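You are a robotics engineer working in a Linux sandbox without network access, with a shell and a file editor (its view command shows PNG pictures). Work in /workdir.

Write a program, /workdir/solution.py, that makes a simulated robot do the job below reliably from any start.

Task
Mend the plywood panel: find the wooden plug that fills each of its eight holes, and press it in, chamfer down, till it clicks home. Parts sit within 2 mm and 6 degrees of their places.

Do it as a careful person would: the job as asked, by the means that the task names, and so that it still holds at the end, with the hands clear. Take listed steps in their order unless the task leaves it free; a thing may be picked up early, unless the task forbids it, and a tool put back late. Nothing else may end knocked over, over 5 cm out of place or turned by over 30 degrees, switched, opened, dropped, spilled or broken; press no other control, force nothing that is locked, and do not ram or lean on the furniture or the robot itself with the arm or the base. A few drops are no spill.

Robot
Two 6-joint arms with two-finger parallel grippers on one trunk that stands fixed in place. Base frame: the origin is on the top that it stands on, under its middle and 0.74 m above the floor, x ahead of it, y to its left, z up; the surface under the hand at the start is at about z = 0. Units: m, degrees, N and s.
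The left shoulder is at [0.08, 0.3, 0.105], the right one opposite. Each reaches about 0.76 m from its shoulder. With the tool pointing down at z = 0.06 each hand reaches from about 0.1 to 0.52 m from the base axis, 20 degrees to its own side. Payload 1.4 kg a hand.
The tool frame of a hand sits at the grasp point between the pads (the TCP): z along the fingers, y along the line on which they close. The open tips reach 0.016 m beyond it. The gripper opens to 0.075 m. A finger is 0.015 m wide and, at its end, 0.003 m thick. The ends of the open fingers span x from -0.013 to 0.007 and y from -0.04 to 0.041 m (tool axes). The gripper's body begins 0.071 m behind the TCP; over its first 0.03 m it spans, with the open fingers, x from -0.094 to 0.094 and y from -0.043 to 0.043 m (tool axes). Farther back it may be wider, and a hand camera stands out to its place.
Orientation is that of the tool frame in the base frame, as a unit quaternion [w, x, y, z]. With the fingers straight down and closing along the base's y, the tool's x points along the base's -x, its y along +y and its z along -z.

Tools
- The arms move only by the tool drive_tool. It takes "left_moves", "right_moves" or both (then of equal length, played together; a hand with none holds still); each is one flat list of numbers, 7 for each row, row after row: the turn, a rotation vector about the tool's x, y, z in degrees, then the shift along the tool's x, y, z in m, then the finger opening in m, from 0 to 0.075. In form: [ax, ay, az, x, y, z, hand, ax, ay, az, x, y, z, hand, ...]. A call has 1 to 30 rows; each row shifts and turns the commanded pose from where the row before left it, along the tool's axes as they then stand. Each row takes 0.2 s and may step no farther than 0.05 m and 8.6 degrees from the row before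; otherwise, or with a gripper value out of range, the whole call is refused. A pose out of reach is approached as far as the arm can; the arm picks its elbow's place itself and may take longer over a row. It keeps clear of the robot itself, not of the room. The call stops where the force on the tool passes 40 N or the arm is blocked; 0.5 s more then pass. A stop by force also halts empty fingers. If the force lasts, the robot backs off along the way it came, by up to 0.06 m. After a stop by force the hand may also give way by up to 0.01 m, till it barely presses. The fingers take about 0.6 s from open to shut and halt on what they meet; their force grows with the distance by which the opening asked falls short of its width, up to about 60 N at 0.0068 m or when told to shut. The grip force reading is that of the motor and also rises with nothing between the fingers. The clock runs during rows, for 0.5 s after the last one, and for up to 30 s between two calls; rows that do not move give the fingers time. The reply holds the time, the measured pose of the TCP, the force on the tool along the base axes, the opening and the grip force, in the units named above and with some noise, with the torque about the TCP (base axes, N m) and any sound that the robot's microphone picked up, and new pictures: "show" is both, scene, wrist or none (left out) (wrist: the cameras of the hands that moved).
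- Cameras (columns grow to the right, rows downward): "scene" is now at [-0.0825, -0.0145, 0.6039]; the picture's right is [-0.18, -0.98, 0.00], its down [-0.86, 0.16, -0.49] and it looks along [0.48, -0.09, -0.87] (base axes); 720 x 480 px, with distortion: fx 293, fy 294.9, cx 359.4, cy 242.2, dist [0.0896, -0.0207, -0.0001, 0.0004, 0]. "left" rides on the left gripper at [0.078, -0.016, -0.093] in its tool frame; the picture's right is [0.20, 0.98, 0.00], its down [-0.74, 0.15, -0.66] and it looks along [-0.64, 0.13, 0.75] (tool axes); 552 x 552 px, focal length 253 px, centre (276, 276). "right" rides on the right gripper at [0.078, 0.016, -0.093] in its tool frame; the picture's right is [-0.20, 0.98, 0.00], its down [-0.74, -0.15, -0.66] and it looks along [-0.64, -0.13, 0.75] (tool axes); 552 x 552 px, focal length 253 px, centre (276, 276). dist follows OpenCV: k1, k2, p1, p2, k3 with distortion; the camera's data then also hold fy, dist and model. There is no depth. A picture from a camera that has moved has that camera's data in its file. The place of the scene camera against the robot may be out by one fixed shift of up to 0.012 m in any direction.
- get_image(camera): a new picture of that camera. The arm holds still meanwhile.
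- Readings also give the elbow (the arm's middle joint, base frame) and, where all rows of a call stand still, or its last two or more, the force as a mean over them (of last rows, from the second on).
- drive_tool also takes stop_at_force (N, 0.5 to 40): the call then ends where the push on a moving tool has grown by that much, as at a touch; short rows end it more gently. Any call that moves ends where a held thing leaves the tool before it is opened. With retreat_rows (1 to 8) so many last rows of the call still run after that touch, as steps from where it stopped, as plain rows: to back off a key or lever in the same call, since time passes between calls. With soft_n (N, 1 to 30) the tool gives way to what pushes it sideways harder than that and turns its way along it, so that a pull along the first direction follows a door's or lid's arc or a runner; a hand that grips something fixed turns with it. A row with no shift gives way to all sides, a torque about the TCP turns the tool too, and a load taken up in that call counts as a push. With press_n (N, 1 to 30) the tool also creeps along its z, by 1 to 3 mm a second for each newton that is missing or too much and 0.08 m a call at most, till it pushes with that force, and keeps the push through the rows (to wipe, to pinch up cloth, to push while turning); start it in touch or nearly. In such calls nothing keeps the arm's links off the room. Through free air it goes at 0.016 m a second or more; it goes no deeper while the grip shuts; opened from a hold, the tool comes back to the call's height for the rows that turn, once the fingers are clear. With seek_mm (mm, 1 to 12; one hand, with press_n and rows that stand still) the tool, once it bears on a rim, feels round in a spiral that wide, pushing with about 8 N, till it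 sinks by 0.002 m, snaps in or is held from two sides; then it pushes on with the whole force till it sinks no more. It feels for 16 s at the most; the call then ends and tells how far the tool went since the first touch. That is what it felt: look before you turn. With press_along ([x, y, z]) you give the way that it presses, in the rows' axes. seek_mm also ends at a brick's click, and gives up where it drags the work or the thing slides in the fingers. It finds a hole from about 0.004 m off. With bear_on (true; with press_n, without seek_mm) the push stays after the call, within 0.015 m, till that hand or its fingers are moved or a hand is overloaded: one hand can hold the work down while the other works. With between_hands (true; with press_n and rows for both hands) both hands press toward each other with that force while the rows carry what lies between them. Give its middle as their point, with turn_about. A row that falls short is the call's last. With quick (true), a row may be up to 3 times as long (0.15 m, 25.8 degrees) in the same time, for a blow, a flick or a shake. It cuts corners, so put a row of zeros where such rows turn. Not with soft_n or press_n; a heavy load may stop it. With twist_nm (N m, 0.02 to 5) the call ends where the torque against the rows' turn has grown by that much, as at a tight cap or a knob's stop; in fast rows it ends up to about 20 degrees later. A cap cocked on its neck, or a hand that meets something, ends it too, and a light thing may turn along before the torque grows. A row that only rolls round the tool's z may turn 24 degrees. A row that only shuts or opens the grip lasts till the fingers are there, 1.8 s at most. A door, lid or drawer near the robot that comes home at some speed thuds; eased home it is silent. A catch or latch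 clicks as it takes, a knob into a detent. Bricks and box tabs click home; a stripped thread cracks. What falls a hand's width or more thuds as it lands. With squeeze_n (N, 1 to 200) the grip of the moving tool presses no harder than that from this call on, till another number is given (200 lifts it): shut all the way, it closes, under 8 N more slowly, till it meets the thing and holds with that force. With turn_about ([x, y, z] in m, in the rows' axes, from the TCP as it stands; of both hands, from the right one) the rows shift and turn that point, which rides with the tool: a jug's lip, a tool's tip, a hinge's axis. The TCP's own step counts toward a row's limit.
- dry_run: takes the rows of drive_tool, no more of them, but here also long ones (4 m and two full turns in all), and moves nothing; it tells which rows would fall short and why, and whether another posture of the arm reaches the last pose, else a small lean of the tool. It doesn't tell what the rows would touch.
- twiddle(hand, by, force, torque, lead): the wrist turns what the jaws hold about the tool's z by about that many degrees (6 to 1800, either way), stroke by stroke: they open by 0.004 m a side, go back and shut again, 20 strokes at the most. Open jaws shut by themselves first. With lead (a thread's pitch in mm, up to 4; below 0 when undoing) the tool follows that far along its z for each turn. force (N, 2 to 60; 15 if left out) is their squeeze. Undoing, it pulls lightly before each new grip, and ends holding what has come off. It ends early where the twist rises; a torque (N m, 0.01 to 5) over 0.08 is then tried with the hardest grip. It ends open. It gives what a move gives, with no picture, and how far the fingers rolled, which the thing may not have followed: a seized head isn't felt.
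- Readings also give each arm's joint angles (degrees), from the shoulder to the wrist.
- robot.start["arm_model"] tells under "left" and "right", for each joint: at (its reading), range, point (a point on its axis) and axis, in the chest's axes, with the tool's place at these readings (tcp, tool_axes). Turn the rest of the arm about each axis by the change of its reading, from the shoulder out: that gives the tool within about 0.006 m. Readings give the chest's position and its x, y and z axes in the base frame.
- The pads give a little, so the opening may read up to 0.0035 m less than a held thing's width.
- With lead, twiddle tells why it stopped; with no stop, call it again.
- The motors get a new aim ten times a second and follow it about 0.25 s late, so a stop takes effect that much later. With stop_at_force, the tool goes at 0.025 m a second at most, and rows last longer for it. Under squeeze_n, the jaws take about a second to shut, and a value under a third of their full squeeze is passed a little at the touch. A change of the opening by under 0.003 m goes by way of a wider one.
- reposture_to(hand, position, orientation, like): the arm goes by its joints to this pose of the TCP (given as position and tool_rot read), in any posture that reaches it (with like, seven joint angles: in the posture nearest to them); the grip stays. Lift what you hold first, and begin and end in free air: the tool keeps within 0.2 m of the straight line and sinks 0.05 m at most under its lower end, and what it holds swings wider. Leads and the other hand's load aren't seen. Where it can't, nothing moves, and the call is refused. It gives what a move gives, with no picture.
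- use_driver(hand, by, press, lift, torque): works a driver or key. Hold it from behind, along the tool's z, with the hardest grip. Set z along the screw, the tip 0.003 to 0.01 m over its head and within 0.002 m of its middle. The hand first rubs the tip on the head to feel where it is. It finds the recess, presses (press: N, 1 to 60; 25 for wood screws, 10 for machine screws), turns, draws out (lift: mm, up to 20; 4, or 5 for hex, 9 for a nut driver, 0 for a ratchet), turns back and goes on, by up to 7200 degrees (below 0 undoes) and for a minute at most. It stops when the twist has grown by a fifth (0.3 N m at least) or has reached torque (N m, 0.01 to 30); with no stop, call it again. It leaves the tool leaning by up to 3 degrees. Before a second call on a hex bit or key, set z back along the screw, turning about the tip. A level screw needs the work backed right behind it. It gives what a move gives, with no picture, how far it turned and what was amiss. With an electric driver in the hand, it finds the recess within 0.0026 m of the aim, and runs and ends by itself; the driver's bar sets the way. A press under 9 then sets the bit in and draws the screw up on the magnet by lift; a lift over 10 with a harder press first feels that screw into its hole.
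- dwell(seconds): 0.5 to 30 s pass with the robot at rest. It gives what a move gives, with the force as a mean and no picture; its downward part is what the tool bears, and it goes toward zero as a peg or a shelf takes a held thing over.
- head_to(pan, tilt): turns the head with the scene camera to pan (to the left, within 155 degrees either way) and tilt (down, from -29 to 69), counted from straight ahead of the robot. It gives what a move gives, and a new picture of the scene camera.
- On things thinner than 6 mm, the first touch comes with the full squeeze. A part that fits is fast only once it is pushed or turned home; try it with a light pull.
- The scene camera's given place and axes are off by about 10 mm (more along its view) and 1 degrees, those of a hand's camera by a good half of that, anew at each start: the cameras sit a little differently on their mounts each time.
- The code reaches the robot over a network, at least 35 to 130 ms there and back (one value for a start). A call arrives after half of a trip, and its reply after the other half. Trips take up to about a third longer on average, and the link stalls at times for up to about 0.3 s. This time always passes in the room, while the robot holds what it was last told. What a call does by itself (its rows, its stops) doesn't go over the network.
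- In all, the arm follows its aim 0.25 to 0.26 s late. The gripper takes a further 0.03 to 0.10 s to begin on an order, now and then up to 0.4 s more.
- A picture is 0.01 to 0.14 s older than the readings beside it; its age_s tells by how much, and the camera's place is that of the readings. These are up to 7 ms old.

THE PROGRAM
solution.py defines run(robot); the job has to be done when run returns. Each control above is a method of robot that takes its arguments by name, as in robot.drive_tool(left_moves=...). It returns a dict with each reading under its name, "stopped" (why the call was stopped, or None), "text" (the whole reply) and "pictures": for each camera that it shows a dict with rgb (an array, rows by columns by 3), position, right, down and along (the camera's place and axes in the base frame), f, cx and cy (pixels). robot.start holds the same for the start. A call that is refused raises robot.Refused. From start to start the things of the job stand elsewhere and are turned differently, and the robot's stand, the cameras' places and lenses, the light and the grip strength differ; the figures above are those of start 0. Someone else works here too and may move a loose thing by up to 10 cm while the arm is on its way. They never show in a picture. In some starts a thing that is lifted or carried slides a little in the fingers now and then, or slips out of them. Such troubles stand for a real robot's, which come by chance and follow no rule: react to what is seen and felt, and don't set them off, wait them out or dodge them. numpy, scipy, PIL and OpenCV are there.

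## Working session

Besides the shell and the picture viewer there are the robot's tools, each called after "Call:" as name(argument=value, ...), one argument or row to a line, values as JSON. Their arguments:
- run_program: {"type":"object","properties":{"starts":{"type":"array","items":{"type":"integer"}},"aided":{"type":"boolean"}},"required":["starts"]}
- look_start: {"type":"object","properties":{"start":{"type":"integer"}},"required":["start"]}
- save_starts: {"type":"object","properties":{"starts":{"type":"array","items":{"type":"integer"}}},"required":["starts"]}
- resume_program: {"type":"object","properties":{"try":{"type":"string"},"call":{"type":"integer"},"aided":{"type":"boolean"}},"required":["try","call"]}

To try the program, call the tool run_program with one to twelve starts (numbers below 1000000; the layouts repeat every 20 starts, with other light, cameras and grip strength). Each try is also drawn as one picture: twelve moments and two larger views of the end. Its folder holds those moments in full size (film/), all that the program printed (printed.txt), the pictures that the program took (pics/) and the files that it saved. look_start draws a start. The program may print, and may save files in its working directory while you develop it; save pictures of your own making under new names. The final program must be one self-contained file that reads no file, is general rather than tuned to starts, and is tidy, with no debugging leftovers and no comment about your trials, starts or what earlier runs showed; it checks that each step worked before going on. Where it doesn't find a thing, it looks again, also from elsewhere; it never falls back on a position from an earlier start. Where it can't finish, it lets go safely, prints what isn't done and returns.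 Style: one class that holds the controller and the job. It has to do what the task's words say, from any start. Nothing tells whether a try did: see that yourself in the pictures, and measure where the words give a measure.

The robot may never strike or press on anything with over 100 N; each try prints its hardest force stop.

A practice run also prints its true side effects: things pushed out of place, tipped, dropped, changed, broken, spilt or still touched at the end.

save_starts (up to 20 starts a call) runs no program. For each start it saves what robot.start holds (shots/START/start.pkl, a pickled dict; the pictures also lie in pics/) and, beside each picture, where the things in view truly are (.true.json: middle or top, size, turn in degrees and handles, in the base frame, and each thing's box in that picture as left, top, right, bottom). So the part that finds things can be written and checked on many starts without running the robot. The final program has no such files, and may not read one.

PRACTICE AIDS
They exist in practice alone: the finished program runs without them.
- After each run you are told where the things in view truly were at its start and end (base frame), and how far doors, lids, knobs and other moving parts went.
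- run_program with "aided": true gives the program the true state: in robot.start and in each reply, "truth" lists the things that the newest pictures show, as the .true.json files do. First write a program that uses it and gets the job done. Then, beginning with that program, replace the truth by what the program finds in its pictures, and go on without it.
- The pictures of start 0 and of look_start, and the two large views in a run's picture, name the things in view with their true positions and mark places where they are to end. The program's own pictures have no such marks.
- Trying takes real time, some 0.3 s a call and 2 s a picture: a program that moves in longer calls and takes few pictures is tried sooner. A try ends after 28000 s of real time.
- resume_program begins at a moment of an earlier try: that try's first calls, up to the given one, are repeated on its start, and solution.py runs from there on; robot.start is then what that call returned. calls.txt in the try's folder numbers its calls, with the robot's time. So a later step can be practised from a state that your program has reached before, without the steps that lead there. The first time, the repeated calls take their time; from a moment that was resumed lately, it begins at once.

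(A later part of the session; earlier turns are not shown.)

```bash
cd /workdir; ls dev runs | head -120; wc -l dev/a_head.py dev/b_arm.py dev/c_job.py dev/dbg.py
```

```text
dev:
a_head.py
b_arm.py
ba.py
ba2.py
c_job.py
cal.py
cal2.py
caldata.pkl
cfg.json
data025.pkl
data025b.pkl
dbg.py
dev.py
dig.sh
e1.py
e10.py
e11.py
e12.py
e2.py
e3.py
e4.py
e5.py
e6.py
e7.py
e8.py
e9.py
ed.py
ev.pkl
held.pkl
holes.pkl
kin.py
lib0.py
lib1.py
mkcal.py
mkheld.py
off.py
t1.py
t10.py
t11.py
t12.py
t13.py
t14.py
t15.py
t16.py
t17.py
t18.py
t19.py
t2.py
t20.py
t21.py
t22.py
t23.py
t24.py
t25.py
t26.py
t27.py
t28.py
t29.py
t3.py
t30.py
t31.py
t32.py
t33.py
t34.py
t35.py
t36.py
t37.py
t38.py
t39.py
t4.py
t40.py
t41.py
t42.py
t43.py
t44.py
t45.py
t46.py
t5.py
t6.py
t7.py
t8.py
t9.py
views.pkl
vis0.py

runs:
002_start0
003_start13
003_start16
003_start3
004_start3
005_start3
006_start1
007_start1
008_start1
009_start1
010_start1
011_start1
012_start1
013_start1
014_start1
015_start1
016_start1
017_start1
018_start1
019_start22
019_start24
019_start25
020_start25
021_start26
021_start27
021_start28
021_start29
024_start26
024_start27
024_start30
024_start31
024_start32
025_start31
  492 dev/a_head.py
  420 dev/b_arm.py
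  527 dev/c_job.py
   54 dev/dbg.py
 1493 total
```

```bash
cd /workdir; cat dev/a_head.py
```

```text
"""Mend the plywood panel: find the plug for each hole and press it home."""

import re
from itertools import groupby, product
from types import SimpleNamespace as Record

import cv2
import numpy as np
from scipy.ndimage import gaussian_filter1d, map_coordinates
from scipy.optimize import least_squares
from scipy.spatial.transform import Rotation

# The parts (m).
HOLE_COUNT = 8
PANEL = Record(kind="board", length=0.44, width=0.24)
PANEL_TOP = 0.024
HOLE_DEPTH = 0.0065
PLAY = 0.0007            # by so much a hole looks larger than its plug
PLUG_HEIGHT = 0.016
CHAMFER = 0.0024
BOAT_END = 0.0043        # width of a boat's blunt ends
TRAY_FLOOR = 0.004
TRIES = 16               # how often one plug is picked up at the most

# The hands (tool frame, m); a finger's y counts from its pad.
HANDS = ("left", "right")
JOINTS = [0, 1, 3, 4, 5, 6]
OPEN = 0.075
TIP = np.array([0.0062, 0.0015, 0.016])
FINGER = 1e-3 * np.array([[7, 0, 16], [7, 3, 16], [-4, 0, 16], [-4, 3, 16], [-12, 0, 6],
                          [-52, 0, -44], [13, 0, -65], [13, 22, -55], [-45, 22, -50]])
BODY_ROW = 395           # below this row a hand camera shows only the gripper and the far room
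UP = np.array([0.0, 0.0, 1.0])
DOWN = np.diag([-1.0, 1.0, -1.0, 1.0])
BITE = 0.007             # how far the fingertips reach down a plug's side
TRAVEL = 0.075           # height of the tool at which a held plug clears the table's things

# The right hand as it offers a plug to the left: fingers to the left, camera away from the trunk.
OFFER = np.array([[1, 0, 0, 0.33], [0, 0, 1, -0.015], [0, -1, 0, 0.17], [0, 0, 0, 1]])

# From where each hand looks at the panel: x and y from its middle, height, roll and lean.
STATIONS = {
    "right": [(0.03, 0, 0.15, 0, 6), (0.02, 0.09, 0.13, 70, 0), (-0.05, 0.12, 0.09, 80, 0),
              (0.07, 0.13, 0.08, 60, 0), (0.1, 0.06, 0.12, 0, 25), (-0.04, 0, 0.10, 0, -10),
              (0.08, -0.1, 0.08, 0, 0), (0.05, -0.12, 0.17, -60, 20), (-0.04, -0.12, 0.08, -80, 0),
              (0.03, 0, 0.09, -90, 0)],
    "left": [(-0.02, 0.2, 0.14, -20, 15), (0.04, 0.2, 0.09, -50, 15), (-0.1, 0.17, 0.08, 20, 0),
             (-0.06, 0.14, 0.12, 50, 25), (0.06, 0.26, 0.13, -80, 5), (0.0, 0.12, 0.10, -15, 30)]}

# How far an arm may differ from its model: joint zeros, sag of the joints per metre of lever,
# and turn and shift of its foot and of its camera.
DEG = np.pi / 180
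ARM_SPREAD = np.r_[np.full(6, 3 * DEG), np.array([0.01, 2, 3, 10, 6, 0.01]) * DEG,
                   0.3 * DEG, 2 * DEG, 0.01 * DEG, 0.012, 0.012, 0.008,
                   np.full(3, 0.6 * DEG), np.full(3, 0.008)]
BACKLASH = np.array([0.11, 0.02, 0.02, 0.05, 0.02, 0]) * DEG     # to either side, in each joint
ARM_NOISE = np.repeat([0.13 * DEG, 0.0004], 3)     # what no such model explains
ON_SPOT = np.repeat([0.01 * DEG, 0.0002], 3)       # how far a hole may be from its mapped place
# How far a plug may be from its expected pose (turn and shift in its own frame).
STEADY = np.array([0.05 * DEG, 0.1 * DEG, 0.5 * DEG, 0.0004, 0.0003, 0.0002])   # as last seen
SNUG = np.array([0.05 * DEG, 0.1 * DEG, 1.5 * DEG, 0.002, 0.0007, 0.0012])      # just gripped
SLID = np.array([0.05 * DEG, 7 * DEG, 1.5 * DEG, 0.005, 0.0007, 0.003])         # slid in the fingers
LOOSE = np.array([3 * DEG, 5 * DEG, 1 * DEG, 0.002, 0.0015, 0.002])            # let go in its hole
OFFERED = np.array([2 * DEG, 2 * DEG, 2 * DEG, 0.002, 0.002, 0.003])           # in the other hand
TUMBLED = np.array([7 * DEG, 7 * DEG, 6 * DEG, 0.003, 0.003, 0.002])           # dropped


# ---------------------------------------------------------------- poses and outlines

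def motion(step):
    """The pose made of a rotation vector and a shift."""
    pose = np.eye(4)
    pose[:3, :3] = cv2.Rodrigues(np.array(step[:3], float))[0]
    pose[:3, 3] = step[3:]
    return pose


def step_of(pose):
    return np.r_[Rotation.from_matrix(pose[:3, :3]).as_rotvec(), pose[:3, 3]]


def inverse(pose):
    back = np.eye(4)
    back[:3, :3] = pose[:3, :3].T
    back[:3, 3] = -pose[:3, :3].T @ pose[:3, 3]
    return back


def shift(x, y, z):
    return motion([0, 0, 0, x, y, z])


def level(x, y, z, yaw):
    return motion([0, 0, yaw, x, y, z])


def yaw_of(pose):
    return np.arctan2(pose[1, 0], pose[0, 0])


def wrap(angle, period=2 * np.pi):
    return (angle + period / 2) % period - period / 2


def tilt_of(pose):
    return np.arccos(np.clip(pose[2, 2], -1, 1))


def carry(pose, points):
    return points @ pose[:3, :3].T + pose[:3, 3]


def outline(shape, count=72):
    """Points round a shape in its own plane, with their outward normals."""
    half, side = shape.length / 2, shape.width / 2
    along = 1 - (np.arange(count // 2) + 0.5) * 4 / count
    if shape.kind == "board":
        points = np.r_[np.c_[np.full(len(along), half), -along * side],
                       np.c_[along * half, np.full(len(along), side)]]
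        normals = np.repeat(np.eye(2), len(along), axis=0)
    elif shape.kind == "boat":
        bulge = side - BOAT_END / 2
        radius = (half ** 2 + bulge ** 2) / (2 * bulge)
        sines = along[1:-1] * half / radius
        normals = np.c_[sines, np.sqrt(1 - sines ** 2)]
        end = np.c_[np.full(5, half), np.linspace(-0.25, 0.25, 5) * BOAT_END]
        points = np.r_[radius * normals + [0, side - radius], end]
        normals = np.r_[normals, np.tile([1, 0], (5, 1))]
    else:
        straight = along[1::3] if shape.kind == "oval" else along[:0]
        angles = np.pi * ((np.arange(len(along) - len(straight)) + 0.5)
                          / (len(along) - len(straight)) - 0.5)
        normals = np.r_[np.c_[np.cos(angles), np.sin(angles)], np.tile([0, 1], (len(straight), 1))]
        points = side * normals + np.outer(np.r_[np.ones(len(angles)), straight], [half - side, 0])
    return (np.pad(np.r_[points, -points], ((0, 0), (0, 1))),
            np.pad(np.r_[normals, -normals], ((0, 0), (0, 1))))


def placed(shape, pose):
    """Points round a shape at a pose, with their tangents, anticlockwise."""
    points, normals = outline(shape)
    return carry(pose, points), np.cross(UP, normals) @ pose[:3, :3].T


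# ---------------------------------------------------------------- pictures

def project(view, points):
    """Pixels of points given in the camera's frame."""
    ray = points[:, :2] / np.maximum(points[:, 2:], 1e-3)
    r2 = np.minimum((ray ** 2).sum(1, keepdims=True), 3.0)
    return ray * (1 + view.bend[0] * r2 + view.bend[1] * r2 ** 2) * view.focal + view.centre


def pixels(view, points):
    return project(view, carry(inverse(view.pose), points))


def overhead(view, frame, half_x, half_y, cell):
    """The picture as seen from straight above the plane of a frame, and where that is known."""
    xs, ys = np.meshgrid(np.arange(-half_x, half_x, cell), np.arange(-half_y, half_y, cell))
    uv = pixels(view, carry(frame, np.c_[xs.ravel(), ys.ravel(), np.zeros(xs.size)]))
    uv = np.clip(uv, -9, 4000).reshape(*xs.shape, 2).astype(np.float32)
    known = cv2.remap(view.clear, uv, None, cv2.INTER_NEAREST) > 0
    return cv2.remap(view.rgb, uv, None, cv2.INTER_LINEAR), known, np.dstack([xs, ys])


def woody(rgb):
    """Where a picture has the warm colour of wood, lit or shaded."""
    red, blue = rgb[..., 0], rgb[..., 2]
    return (red - blue > 0.17 * red + 9) | ((red > 225) & (red > blue))


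def bluish(rgb):
    """Where a picture has the colour of the table."""
    return rgb[..., 2] - rgb[..., 0] > 0.1 * (rgb[..., 2] + rgb[..., 0])


def lit_wood(rgb, known):
    wood = woody(rgb) & known
    return wood & (rgb[..., 0] > 0.6 * np.percentile(rgb[..., 0][wood], 80)) if wood.any() else wood


def blobs(mask, known):
    """The patches of a mask that lie wholly in the known part of the picture."""
    count, labels = cv2.connectedComponents(mask.astype(np.uint8), connectivity=4)
    cut = set(np.unique(labels[grown(np.pad(~known[1:-1, 1:-1], 1, constant_values=True), 3)]))
    sizes = np.bincount(labels.ravel())
    return [labels == k for k in range(1, count) if k not in cut and sizes[k] >= 6]


def spread_of(points):
    """Middle, direction, length and width of a patch of points."""
    middle = points.mean(0)
    axis = np.linalg.eigh(np.cov(points.T))[1][:, 1]
    return (middle, wrap(np.arctan2(axis[1], axis[0]), np.pi),
            np.ptp(points @ axis), np.ptp(points @ [-axis[1], axis[0]]))


def crossings(view, pose, points, tangents, reach):
    """The lines of pixels that cross an outline at a pose in the camera's frame, from the inside."""
    inside = carry(pose, points)
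    uv = project(view, inside)
    along = project(view, carry(pose, points + 1e-4 * tangents)) - uv
    across = np.c_[-along[:, 1], along[:, 0]] / (np.hypot(*along.T)[:, None] + 1e-12)
    steps = np.arange(-reach - 2, reach + 2.01, 0.25)
    track = (uv[:, None] + steps[None, :, None] * across[:, None]).T[::-1]
    clear = map_coordinates(view.clear, track, order=0).T > 0
    red, blue = (map_coordinates(view.rgb[..., k], track, order=1, mode="nearest").T for k in (0, 2))
    # A blurred edge is symmetric only in linear light.
    top = np.maximum(red, blue).max(1, keepdims=True) + 1
    red, blue = (0.6 * top * (side / top) ** 2.2 for side in (red, blue))
    return Record(uv=uv, across=across, steps=steps, red=red, blue=blue,
                  seen=(inside[:, 2] > 0.03) & clear[:, np.abs(steps) <= 1.5].all(1),
                  usable=clear & np.roll(clear, 4, 1) & np.roll(clear, -4, 1) & (np.abs(steps) <= reach))


def summits(lines, slope):
    return lines.usable & (slope >= np.roll(slope, 1, 1)) & (slope > np.roll(slope, -1, 1))


def edges_at(lines, slope, chosen):
    """The pixels of the chosen summits of a slope, to a fraction of a step."""
    chosen = np.clip(chosen, 1, len(lines.steps) - 2)
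    before, at, after = (slope[np.arange(len(chosen)), chosen + k] for k in (-1, 0, 1))
    offset = lines.steps[chosen] + 0.125 * (before - after) / np.minimum(before - 2 * at + after, -1e-6)
    return lines.uv + offset[:, None] * lines.across


def rim_edges(lines):
    """On each line, the last step up to bright wood: the pixels, and which lines have one."""
    slope = 4 * gaussian_filter1d(lines.red, max(2.5, (lines.steps[-1] - 2) / 3), axis=1, order=1)
    peaks = summits(lines, slope) & (slope > np.maximum(0.45 * (slope * lines.usable).max(1, keepdims=True), 4))
    last = len(lines.steps) - 1 - np.argmax(peaks[:, ::-1], 1)
    return edges_at(lines, slope, last), lines.seen & peaks.any(1)


def any_edges(lines):
    """On each line, the clearest near step in brightness or colour, whichever way it goes."""
    red, blue = (4 * gaussian_filter1d(side, 2.5, axis=1, order=1) for side in (lines.red, lines.blue))
    slope = np.hypot(red, red - blue)
    merit = summits(lines, slope) * (slope > 4) * np.sqrt(slope) / (1 + (lines.steps / 1.5) ** 2)
    return edges_at(lines, slope, merit.argmax(1)), lines.seen & (merit.max(1) > 0)


def fit_outline(view, guess, points, tangents, spread, reaches, edges=rim_edges, start=np.zeros(6)):
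    """Fit an outline to the picture's edges, from a guess of its pose that holds to a spread.

    Poses are in the camera's frame, and a short tangent marks a vague edge. Gives the pose, the
    information that the picture holds about it, and the share of the outline that lies on an edge.
    """
    step, prior = start, np.diag(1 / np.asarray(spread) ** 2)
    for reach in reaches:
        lines = crossings(view, guess @ motion(step), points, tangents, reach)
        edge, found = edges(lines)
        edge, used = edge[found], points[found]
        across = (lines.across * np.linalg.norm(tangents, axis=1, keepdims=True))[found]
        for _ in range(4):
            pose = guess @ motion(step)
            inside = carry(pose, used)
            miss = ((project(view, inside) - edge) * across).sum(1)
            pull = across * view.focal / inside[:, 2:]
            pull = np.c_[pull, -(pull * inside[:, :2]).sum(1) / inside[:, 2]] @ pose[:3, :3]
            jacobian = np.c_[np.cross(used, pull), pull]
            weighted = jacobian.T / ((reach / 4) ** 2 + miss ** 2)
            information = weighted @ jacobian
            change = np.linalg.solve(information + prior, -weighted @ miss - prior @ step)
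            step = step_of(motion(step) @ motion(change))
    return Record(pose=guess @ motion(step), information=information, seen=int(lines.seen.sum()),
                  support=(np.abs(miss) < 0.8).sum() / max(lines.seen.sum(), 1))


def rim_points(hole, views, reach):
    """Points of a hole's rim on the panel, as pictures show them: x, y and pixels to the metre."""
    rim = []
    for view in views:
        edge, found = rim_edges(crossings(view, view.fit.pose, *placed(hole, hole.pose), reach))
        camera = inverse(view.fit.pose)
        rays = np.c_[(edge[found] - view.centre) / view.focal, np.ones(found.sum())] @ camera[:3, :3].T
        depth = -camera[2, 3] / rays[:, 2:]
        rim.append(np.c_[camera[:2, 3] + rays[:, :2] * depth, view.focal[0] / depth])
    return np.concatenate(rim)


def fit_shape(hole, rim, reach):
    """The hole of the same kind that fits some rim points best, and how many of them lie on it."""
    def shaped(x):
        if hole.kind == "round":
            x = [x[0], x[1], 0, x[4], x[4]]
        return Record(kind=hole.kind, pose=level(x[0], x[1], 0, x[2]), length=x[3], width=x[4])

    def misses(x):
        shape = shaped(x)
        points, tangents = placed(shape, shape.pose)
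        nearest = ((rim[:, None, :2] - points[:, :2]) ** 2).sum(2).argmin(1)
        return np.cross(rim * [1, 1, 0] - points[nearest], tangents[nearest])[:, 2] * rim[:, 2]

    if len(rim) < 20:
        return hole, 0
    fit = least_squares(misses, np.r_[hole.pose[:2, 3], yaw_of(hole.pose), hole.length, hole.width],
                        loss="cauchy", f_scale=reach / 5, x_scale=[1, 1, 30, 1, 1], max_nfev=12)
    return shaped(fit.x), np.sum(1 / (1 + fit.fun ** 2))


def plug_rings(shape):
    """The rims of a plug's top, of the foot of its wall and of its chamfered end."""
    points, normals = outline(shape)
    return points, points - (PLUG_HEIGHT - CHAMFER) * UP, points - CHAMFER * normals - PLUG_HEIGHT * UP


def plug_edges(shape, camera):
    """The edges that a camera sees of a plug: its contour, and vague ones between its faces."""
    points, normals = outline(shape)
    faces, edges = [UP, normals, (normals - UP) / np.sqrt(2), -UP], []
    for ring, above, below in zip(plug_rings(shape), faces, faces[1:]):
        rays = (camera - ring) / np.linalg.norm(camera - ring, axis=1, keepdims=True)
        less, more = np.sort([(rays * above).sum(1), (rays * below).sum(1)], axis=0)
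        contour, crease = (less < -0.02) & (more > 0.1), (less > 0.1) & (more > 0.4)
        edges += [(ring[contour], np.cross(UP, normals[contour])),
                  (ring[crease] - 0.0002 * normals[crease], 0.4 * np.cross(UP, normals[crease]))]
    if abs(camera[2]) < np.hypot(*camera[:2]):
        bearings = wrap(np.arctan2(*(points - camera)[:, 1::-1].T) - np.arctan2(-camera[1], -camera[0]))
        for end in points[[bearings.argmin(), bearings.argmax()]]:
            edges.append((end - np.outer(np.linspace(0.002, 0.012, 6), UP), np.tile(UP, (6, 1))))
    return [np.concatenate(part) for part in zip(*edges)]


def fit_plug(view, shape, guess, spread, floor=-1):
    """Fit a plug to a picture, trying all poses of its top within about twice a spread.

    What lies below the floor is hidden in a hole.
    """
    points, tangents = plug_edges(shape, (inverse(guess) @ view.pose)[:3, 3])
    shown = carry(guess, points)[:, 2] > floor
    points, tangents, guess = points[shown], tangents[shown], inverse(view.pose) @ guess
    lines = crossings(view, guess, points, tangents, 2)
    red, blue = (cv2.GaussianBlur(view.rgb[..., k], None, 1.0) for k in (0, 2))
    slopes = np.dstack([*np.gradient(red)[::-1], *np.gradient(red - blue)[::-1]]) * view.clear[..., None]
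    random, steps, width = np.random.default_rng(0), np.zeros((1, 6)), 1.0
    for count in (1500, 600, 300):
        steps = steps[random.integers(len(steps), size=count)] + width * random.normal(size=(count, 6))
        turns = Rotation.from_rotvec(steps[:, :3] * spread[:3]).as_matrix()
        tried = points @ turns.transpose(0, 2, 1) + (steps[:, None, 3:] * spread[3:])
        uv = project(view, carry(guess, tried.reshape(-1, 3))).reshape(count, -1, 2)
        slope = cv2.remap(slopes, uv.astype(np.float32), None, cv2.INTER_LINEAR)
        slope = np.linalg.norm((slope.reshape(count, -1, 2, 2) * lines.across[:, None]).sum(3), axis=2)
        merit = (slope / (slope + 15)).sum(1) - 0.25 * (steps ** 2).sum(1)
        steps, width = steps[np.argsort(-merit)[:12]], width / 3
    fit = fit_outline(view, guess, points, tangents, spread, (2, 2, 2), any_edges, steps[0] * spread)
    fit.pose = view.pose @ fit.pose
    return fit


def fingertip(still, near):
    """The pixel at the top of a dark finger that reaches up into a window, or None."""
    u, v = np.round(near).astype(int)
    patch = cv2.resize(still[v - 30:v + 30, u - 30:u + 30], None, fx=4, fy=4)
    ground, finger = np.median(patch[:60]), np.percentile(patch[-40:], 10)
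    labels = cv2.connectedComponents((patch < (ground + finger) / 2).astype(np.uint8))[1]
    low = labels[-1][labels[-1] > 0]
    if not len(low) or finger > 0.75 * ground:
        return None
    rows, columns = np.nonzero(labels == np.bincount(low).argmax())
    if rows.min() < 8 or np.ptp(columns[rows < rows.min() + 24]) > 56:
        return None
    return np.array([u - 30 + (columns[rows < rows.min() + 6].mean() - 1.5) / 4,
                     v - 30 + (rows.min() - 2) / 4])


def fingertips(views, expected):
    """The pixels of both open fingertips, or None: they stay dark while the background changes."""
    still = np.percentile([view.rgb.max(2) for view in views], 80, axis=0).astype(np.float32)
    for aside, down in product((0, 15, -15), repeat=2):
        tips = expected + [aside, down]
        for _ in range(2):
            tips = [None if tip is None else fingertip(still, tip) for tip in tips]
        if all(tip is not None for tip in tips) and np.abs(np.diff(tips - expected, axis=0)).max() < 15:
            return np.array(tips)
    return None


def locate_panel(view, centre, half, yaws):
    """The level pose at which the panel's shape best covers wood that has holes in it."""
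    cell = 0.004
    rgb, known, grid = overhead(view, level(*centre, PANEL_TOP, 0), half, half, cell)
    wood = lit_wood(rgb, known)
    other = known & ~wood & (rgb[..., 2] > rgb[..., 0] + 8)
    score = wood.astype(np.float32) - other
    holes = np.zeros_like(score)
    for blob in blobs(~wood, known):
        if blob.sum() * cell ** 2 < 0.003 and rgb[blob].mean(0)[0] > rgb[blob].mean(0)[2]:
            holes += blob / blob.sum()
    span = np.arange(-70, 71) * cell
    best = None
    for yaw in yaws:
        u = np.abs(span[None] * np.cos(yaw) + span[:, None] * np.sin(yaw)) - PANEL.length / 2
        v = np.abs(span[:, None] * np.cos(yaw) - span[None] * np.sin(yaw)) - PANEL.width / 2
        inside, rim = np.maximum(u, v) < 0, np.maximum(u, v) < 0.03
        fit = cv2.filter2D(score, -1, (2.0 * inside - rim) / inside.sum(), borderType=0)
        count = cv2.filter2D(holes, -1, 1.0 * inside, borderType=0)
        fit = np.where(count > 0.9, fit + 0.1 * np.minimum(count, HOLE_COUNT), -1)
        at = np.unravel_index(fit.argmax(), fit.shape)
        if fit[at] > (0.3 if best is None else best[0]):
            best = fit[at], level(*(centre + grid[at]), PANEL_TOP, yaw)
    return None if best is None else best[1]


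def cover(grid, points):
    """The cells of an overhead grid that lie within the convex hull of some points."""
    cell = grid[0, 1, 0] - grid[0, 0, 0]
    corners = np.round((points[:, :2] - grid[0, 0, :2]) / cell * 16).astype(np.int32)
    mask = np.zeros(grid.shape[:2], np.uint8)
    return cv2.fillConvexPoly(mask, cv2.convexHull(corners), 1, shift=4) > 0


def match_plug(view, blob, grid, top, shape):
    """Fit a plug, lying flat with its top at some height, to a patch of wood seen from above."""
    patch, camera = grid[blob], view.pose[:3, 3]
    middle, yaw, _, _ = spread_of(patch)
    away = (middle - camera[:2]) / np.linalg.norm(middle - camera[:2])
    aside = np.array([-away[1], away[0]])
    pose = level(0, 0, top, yaw)
    rim = placed(shape, pose)[0][:, :2]
    pose[:2, 3] = (away * ((patch @ away).max() - (rim @ away).max())
                   + aside * ((patch @ aside).max() + (patch @ aside).min()) / 2)
    fit = fit_plug(view, shape, pose, np.array([0.3 * DEG, 0.3 * DEG, 6 * DEG, 0.002, 0.002, 0.0025]))
    rim = placed(shape, fit.pose)[0]
    foot = rim - [0, 0, PLUG_HEIGHT]
    face = cover(grid, on_plane(camera, rim, top))
    whole = cover(grid, on_plane(camera, np.r_[rim, foot], top))
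    misfit = ((face & ~blob).sum() + (blob & ~whole).sum()) / max(face.sum(), 1)
    return Record(pose=fit.pose, misfit=misfit, support=fit.support)


def plug_coloured(rgb, known):
    """Where a picture is redder than the panel, and lighter than a hole."""
    red, green = (cv2.GaussianBlur(rgb[..., k], None, 1.0) + 5 for k in (0, 1))
    hue, wood = np.log(red / green), woody(rgb) & known
    if not wood.any():
        return wood
    return wood & (hue > min(np.median(hue[wood]), 0.16) + 0.05) & (red > 0.42 * np.percentile(red[wood], 80))


def opened(mask, size):
    return cv2.morphologyEx(mask.astype(np.uint8), cv2.MORPH_OPEN, np.ones((size, size), np.uint8)) > 0


def grown(mask, size):
    return cv2.dilate(mask.astype(np.uint8), np.ones((size, size), np.uint8)) > 0


def silhouette(view, grid, shape, pose):
    """The cells of an overhead grid that a plug hides."""
    return cover(grid, on_plane(view.pose[:3, 3], carry(pose, np.concatenate(plug_rings(shape))), grid[0, 0, 2]))


def match_stray(view, blob, grid, floor, shape):
    """Fit a plug that may lie anyhow on a floor to a patch seen from above."""
    def overlap(pose):
        hidden = silhouette(view, grid, shape, pose)
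        return (hidden & blob).sum() / max((hidden | blob).sum(), 1)

    guesses, rings = [], np.concatenate(plug_rings(shape))
    for tip, yaw in product((0, 30, 60, 90), np.arange(0, 360, 15)):
        pose = level(0, 0, 0, yaw * DEG) @ motion([tip * DEG, 0, 0, 0, 0, 0]) @ shift(0, 0, PLUG_HEIGHT / 2)
        if tip or yaw < (15 if shape.kind == "round" else 180):
            height = floor - carry(pose, rings)[:, 2].min() - (0.003 if 0 < tip < 90 else 0)
            pose = shift(*on_plane(view.pose[:3, 3], grid[blob].mean(0), height)) @ pose
            guesses.append((tip, -overlap(pose), pose))
    guesses.sort(key=lambda guess: guess[:2])
    fits = [fit_plug(view, shape, pose, TUMBLED, PANEL_TOP if floor > TRAY_FLOOR else -1)
            for _, group in groupby(guesses, lambda guess: guess[0]) for _, _, pose in list(group)[:4]]
    for fit in fits:
        fit.overlap = overlap(fit.pose)
        fit.merit = fit.support + 0.5 * fit.overlap + 0.08 * (fit.pose[2, 2] > 0.97)
    return max(fits, key=lambda fit: fit.merit)


def match_offered(view, shape, guess):
    """Fit a plug that the other hand holds out, starting from the nearest patch of wood."""
    expected = pixels(view, carry(guess, np.concatenate(plug_rings(shape)))).mean(0)
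    middles = [np.argwhere(blob).mean(0)[::-1] for blob in blobs(opened(woody(view.rgb), 7), view.clear > 0)]
    guesses, depth = [guess], (inverse(view.pose) @ guess)[2, 3]
    for middle in middles:
        aside = (middle - expected) / view.focal * depth
        if np.linalg.norm(aside) < 0.025:
            guesses.append(shift(*view.pose[:3, :2] @ aside) @ guess)
    return max((fit_plug(view, shape, pose, OFFERED) for pose in guesses), key=lambda fit: fit.support)


def on_plane(camera, points, height):
    """Where the rays from a camera through some points meet a level plane."""
    return camera + (points - camera) * (height - camera[2]) / (points[..., 2:] - camera[2])
```

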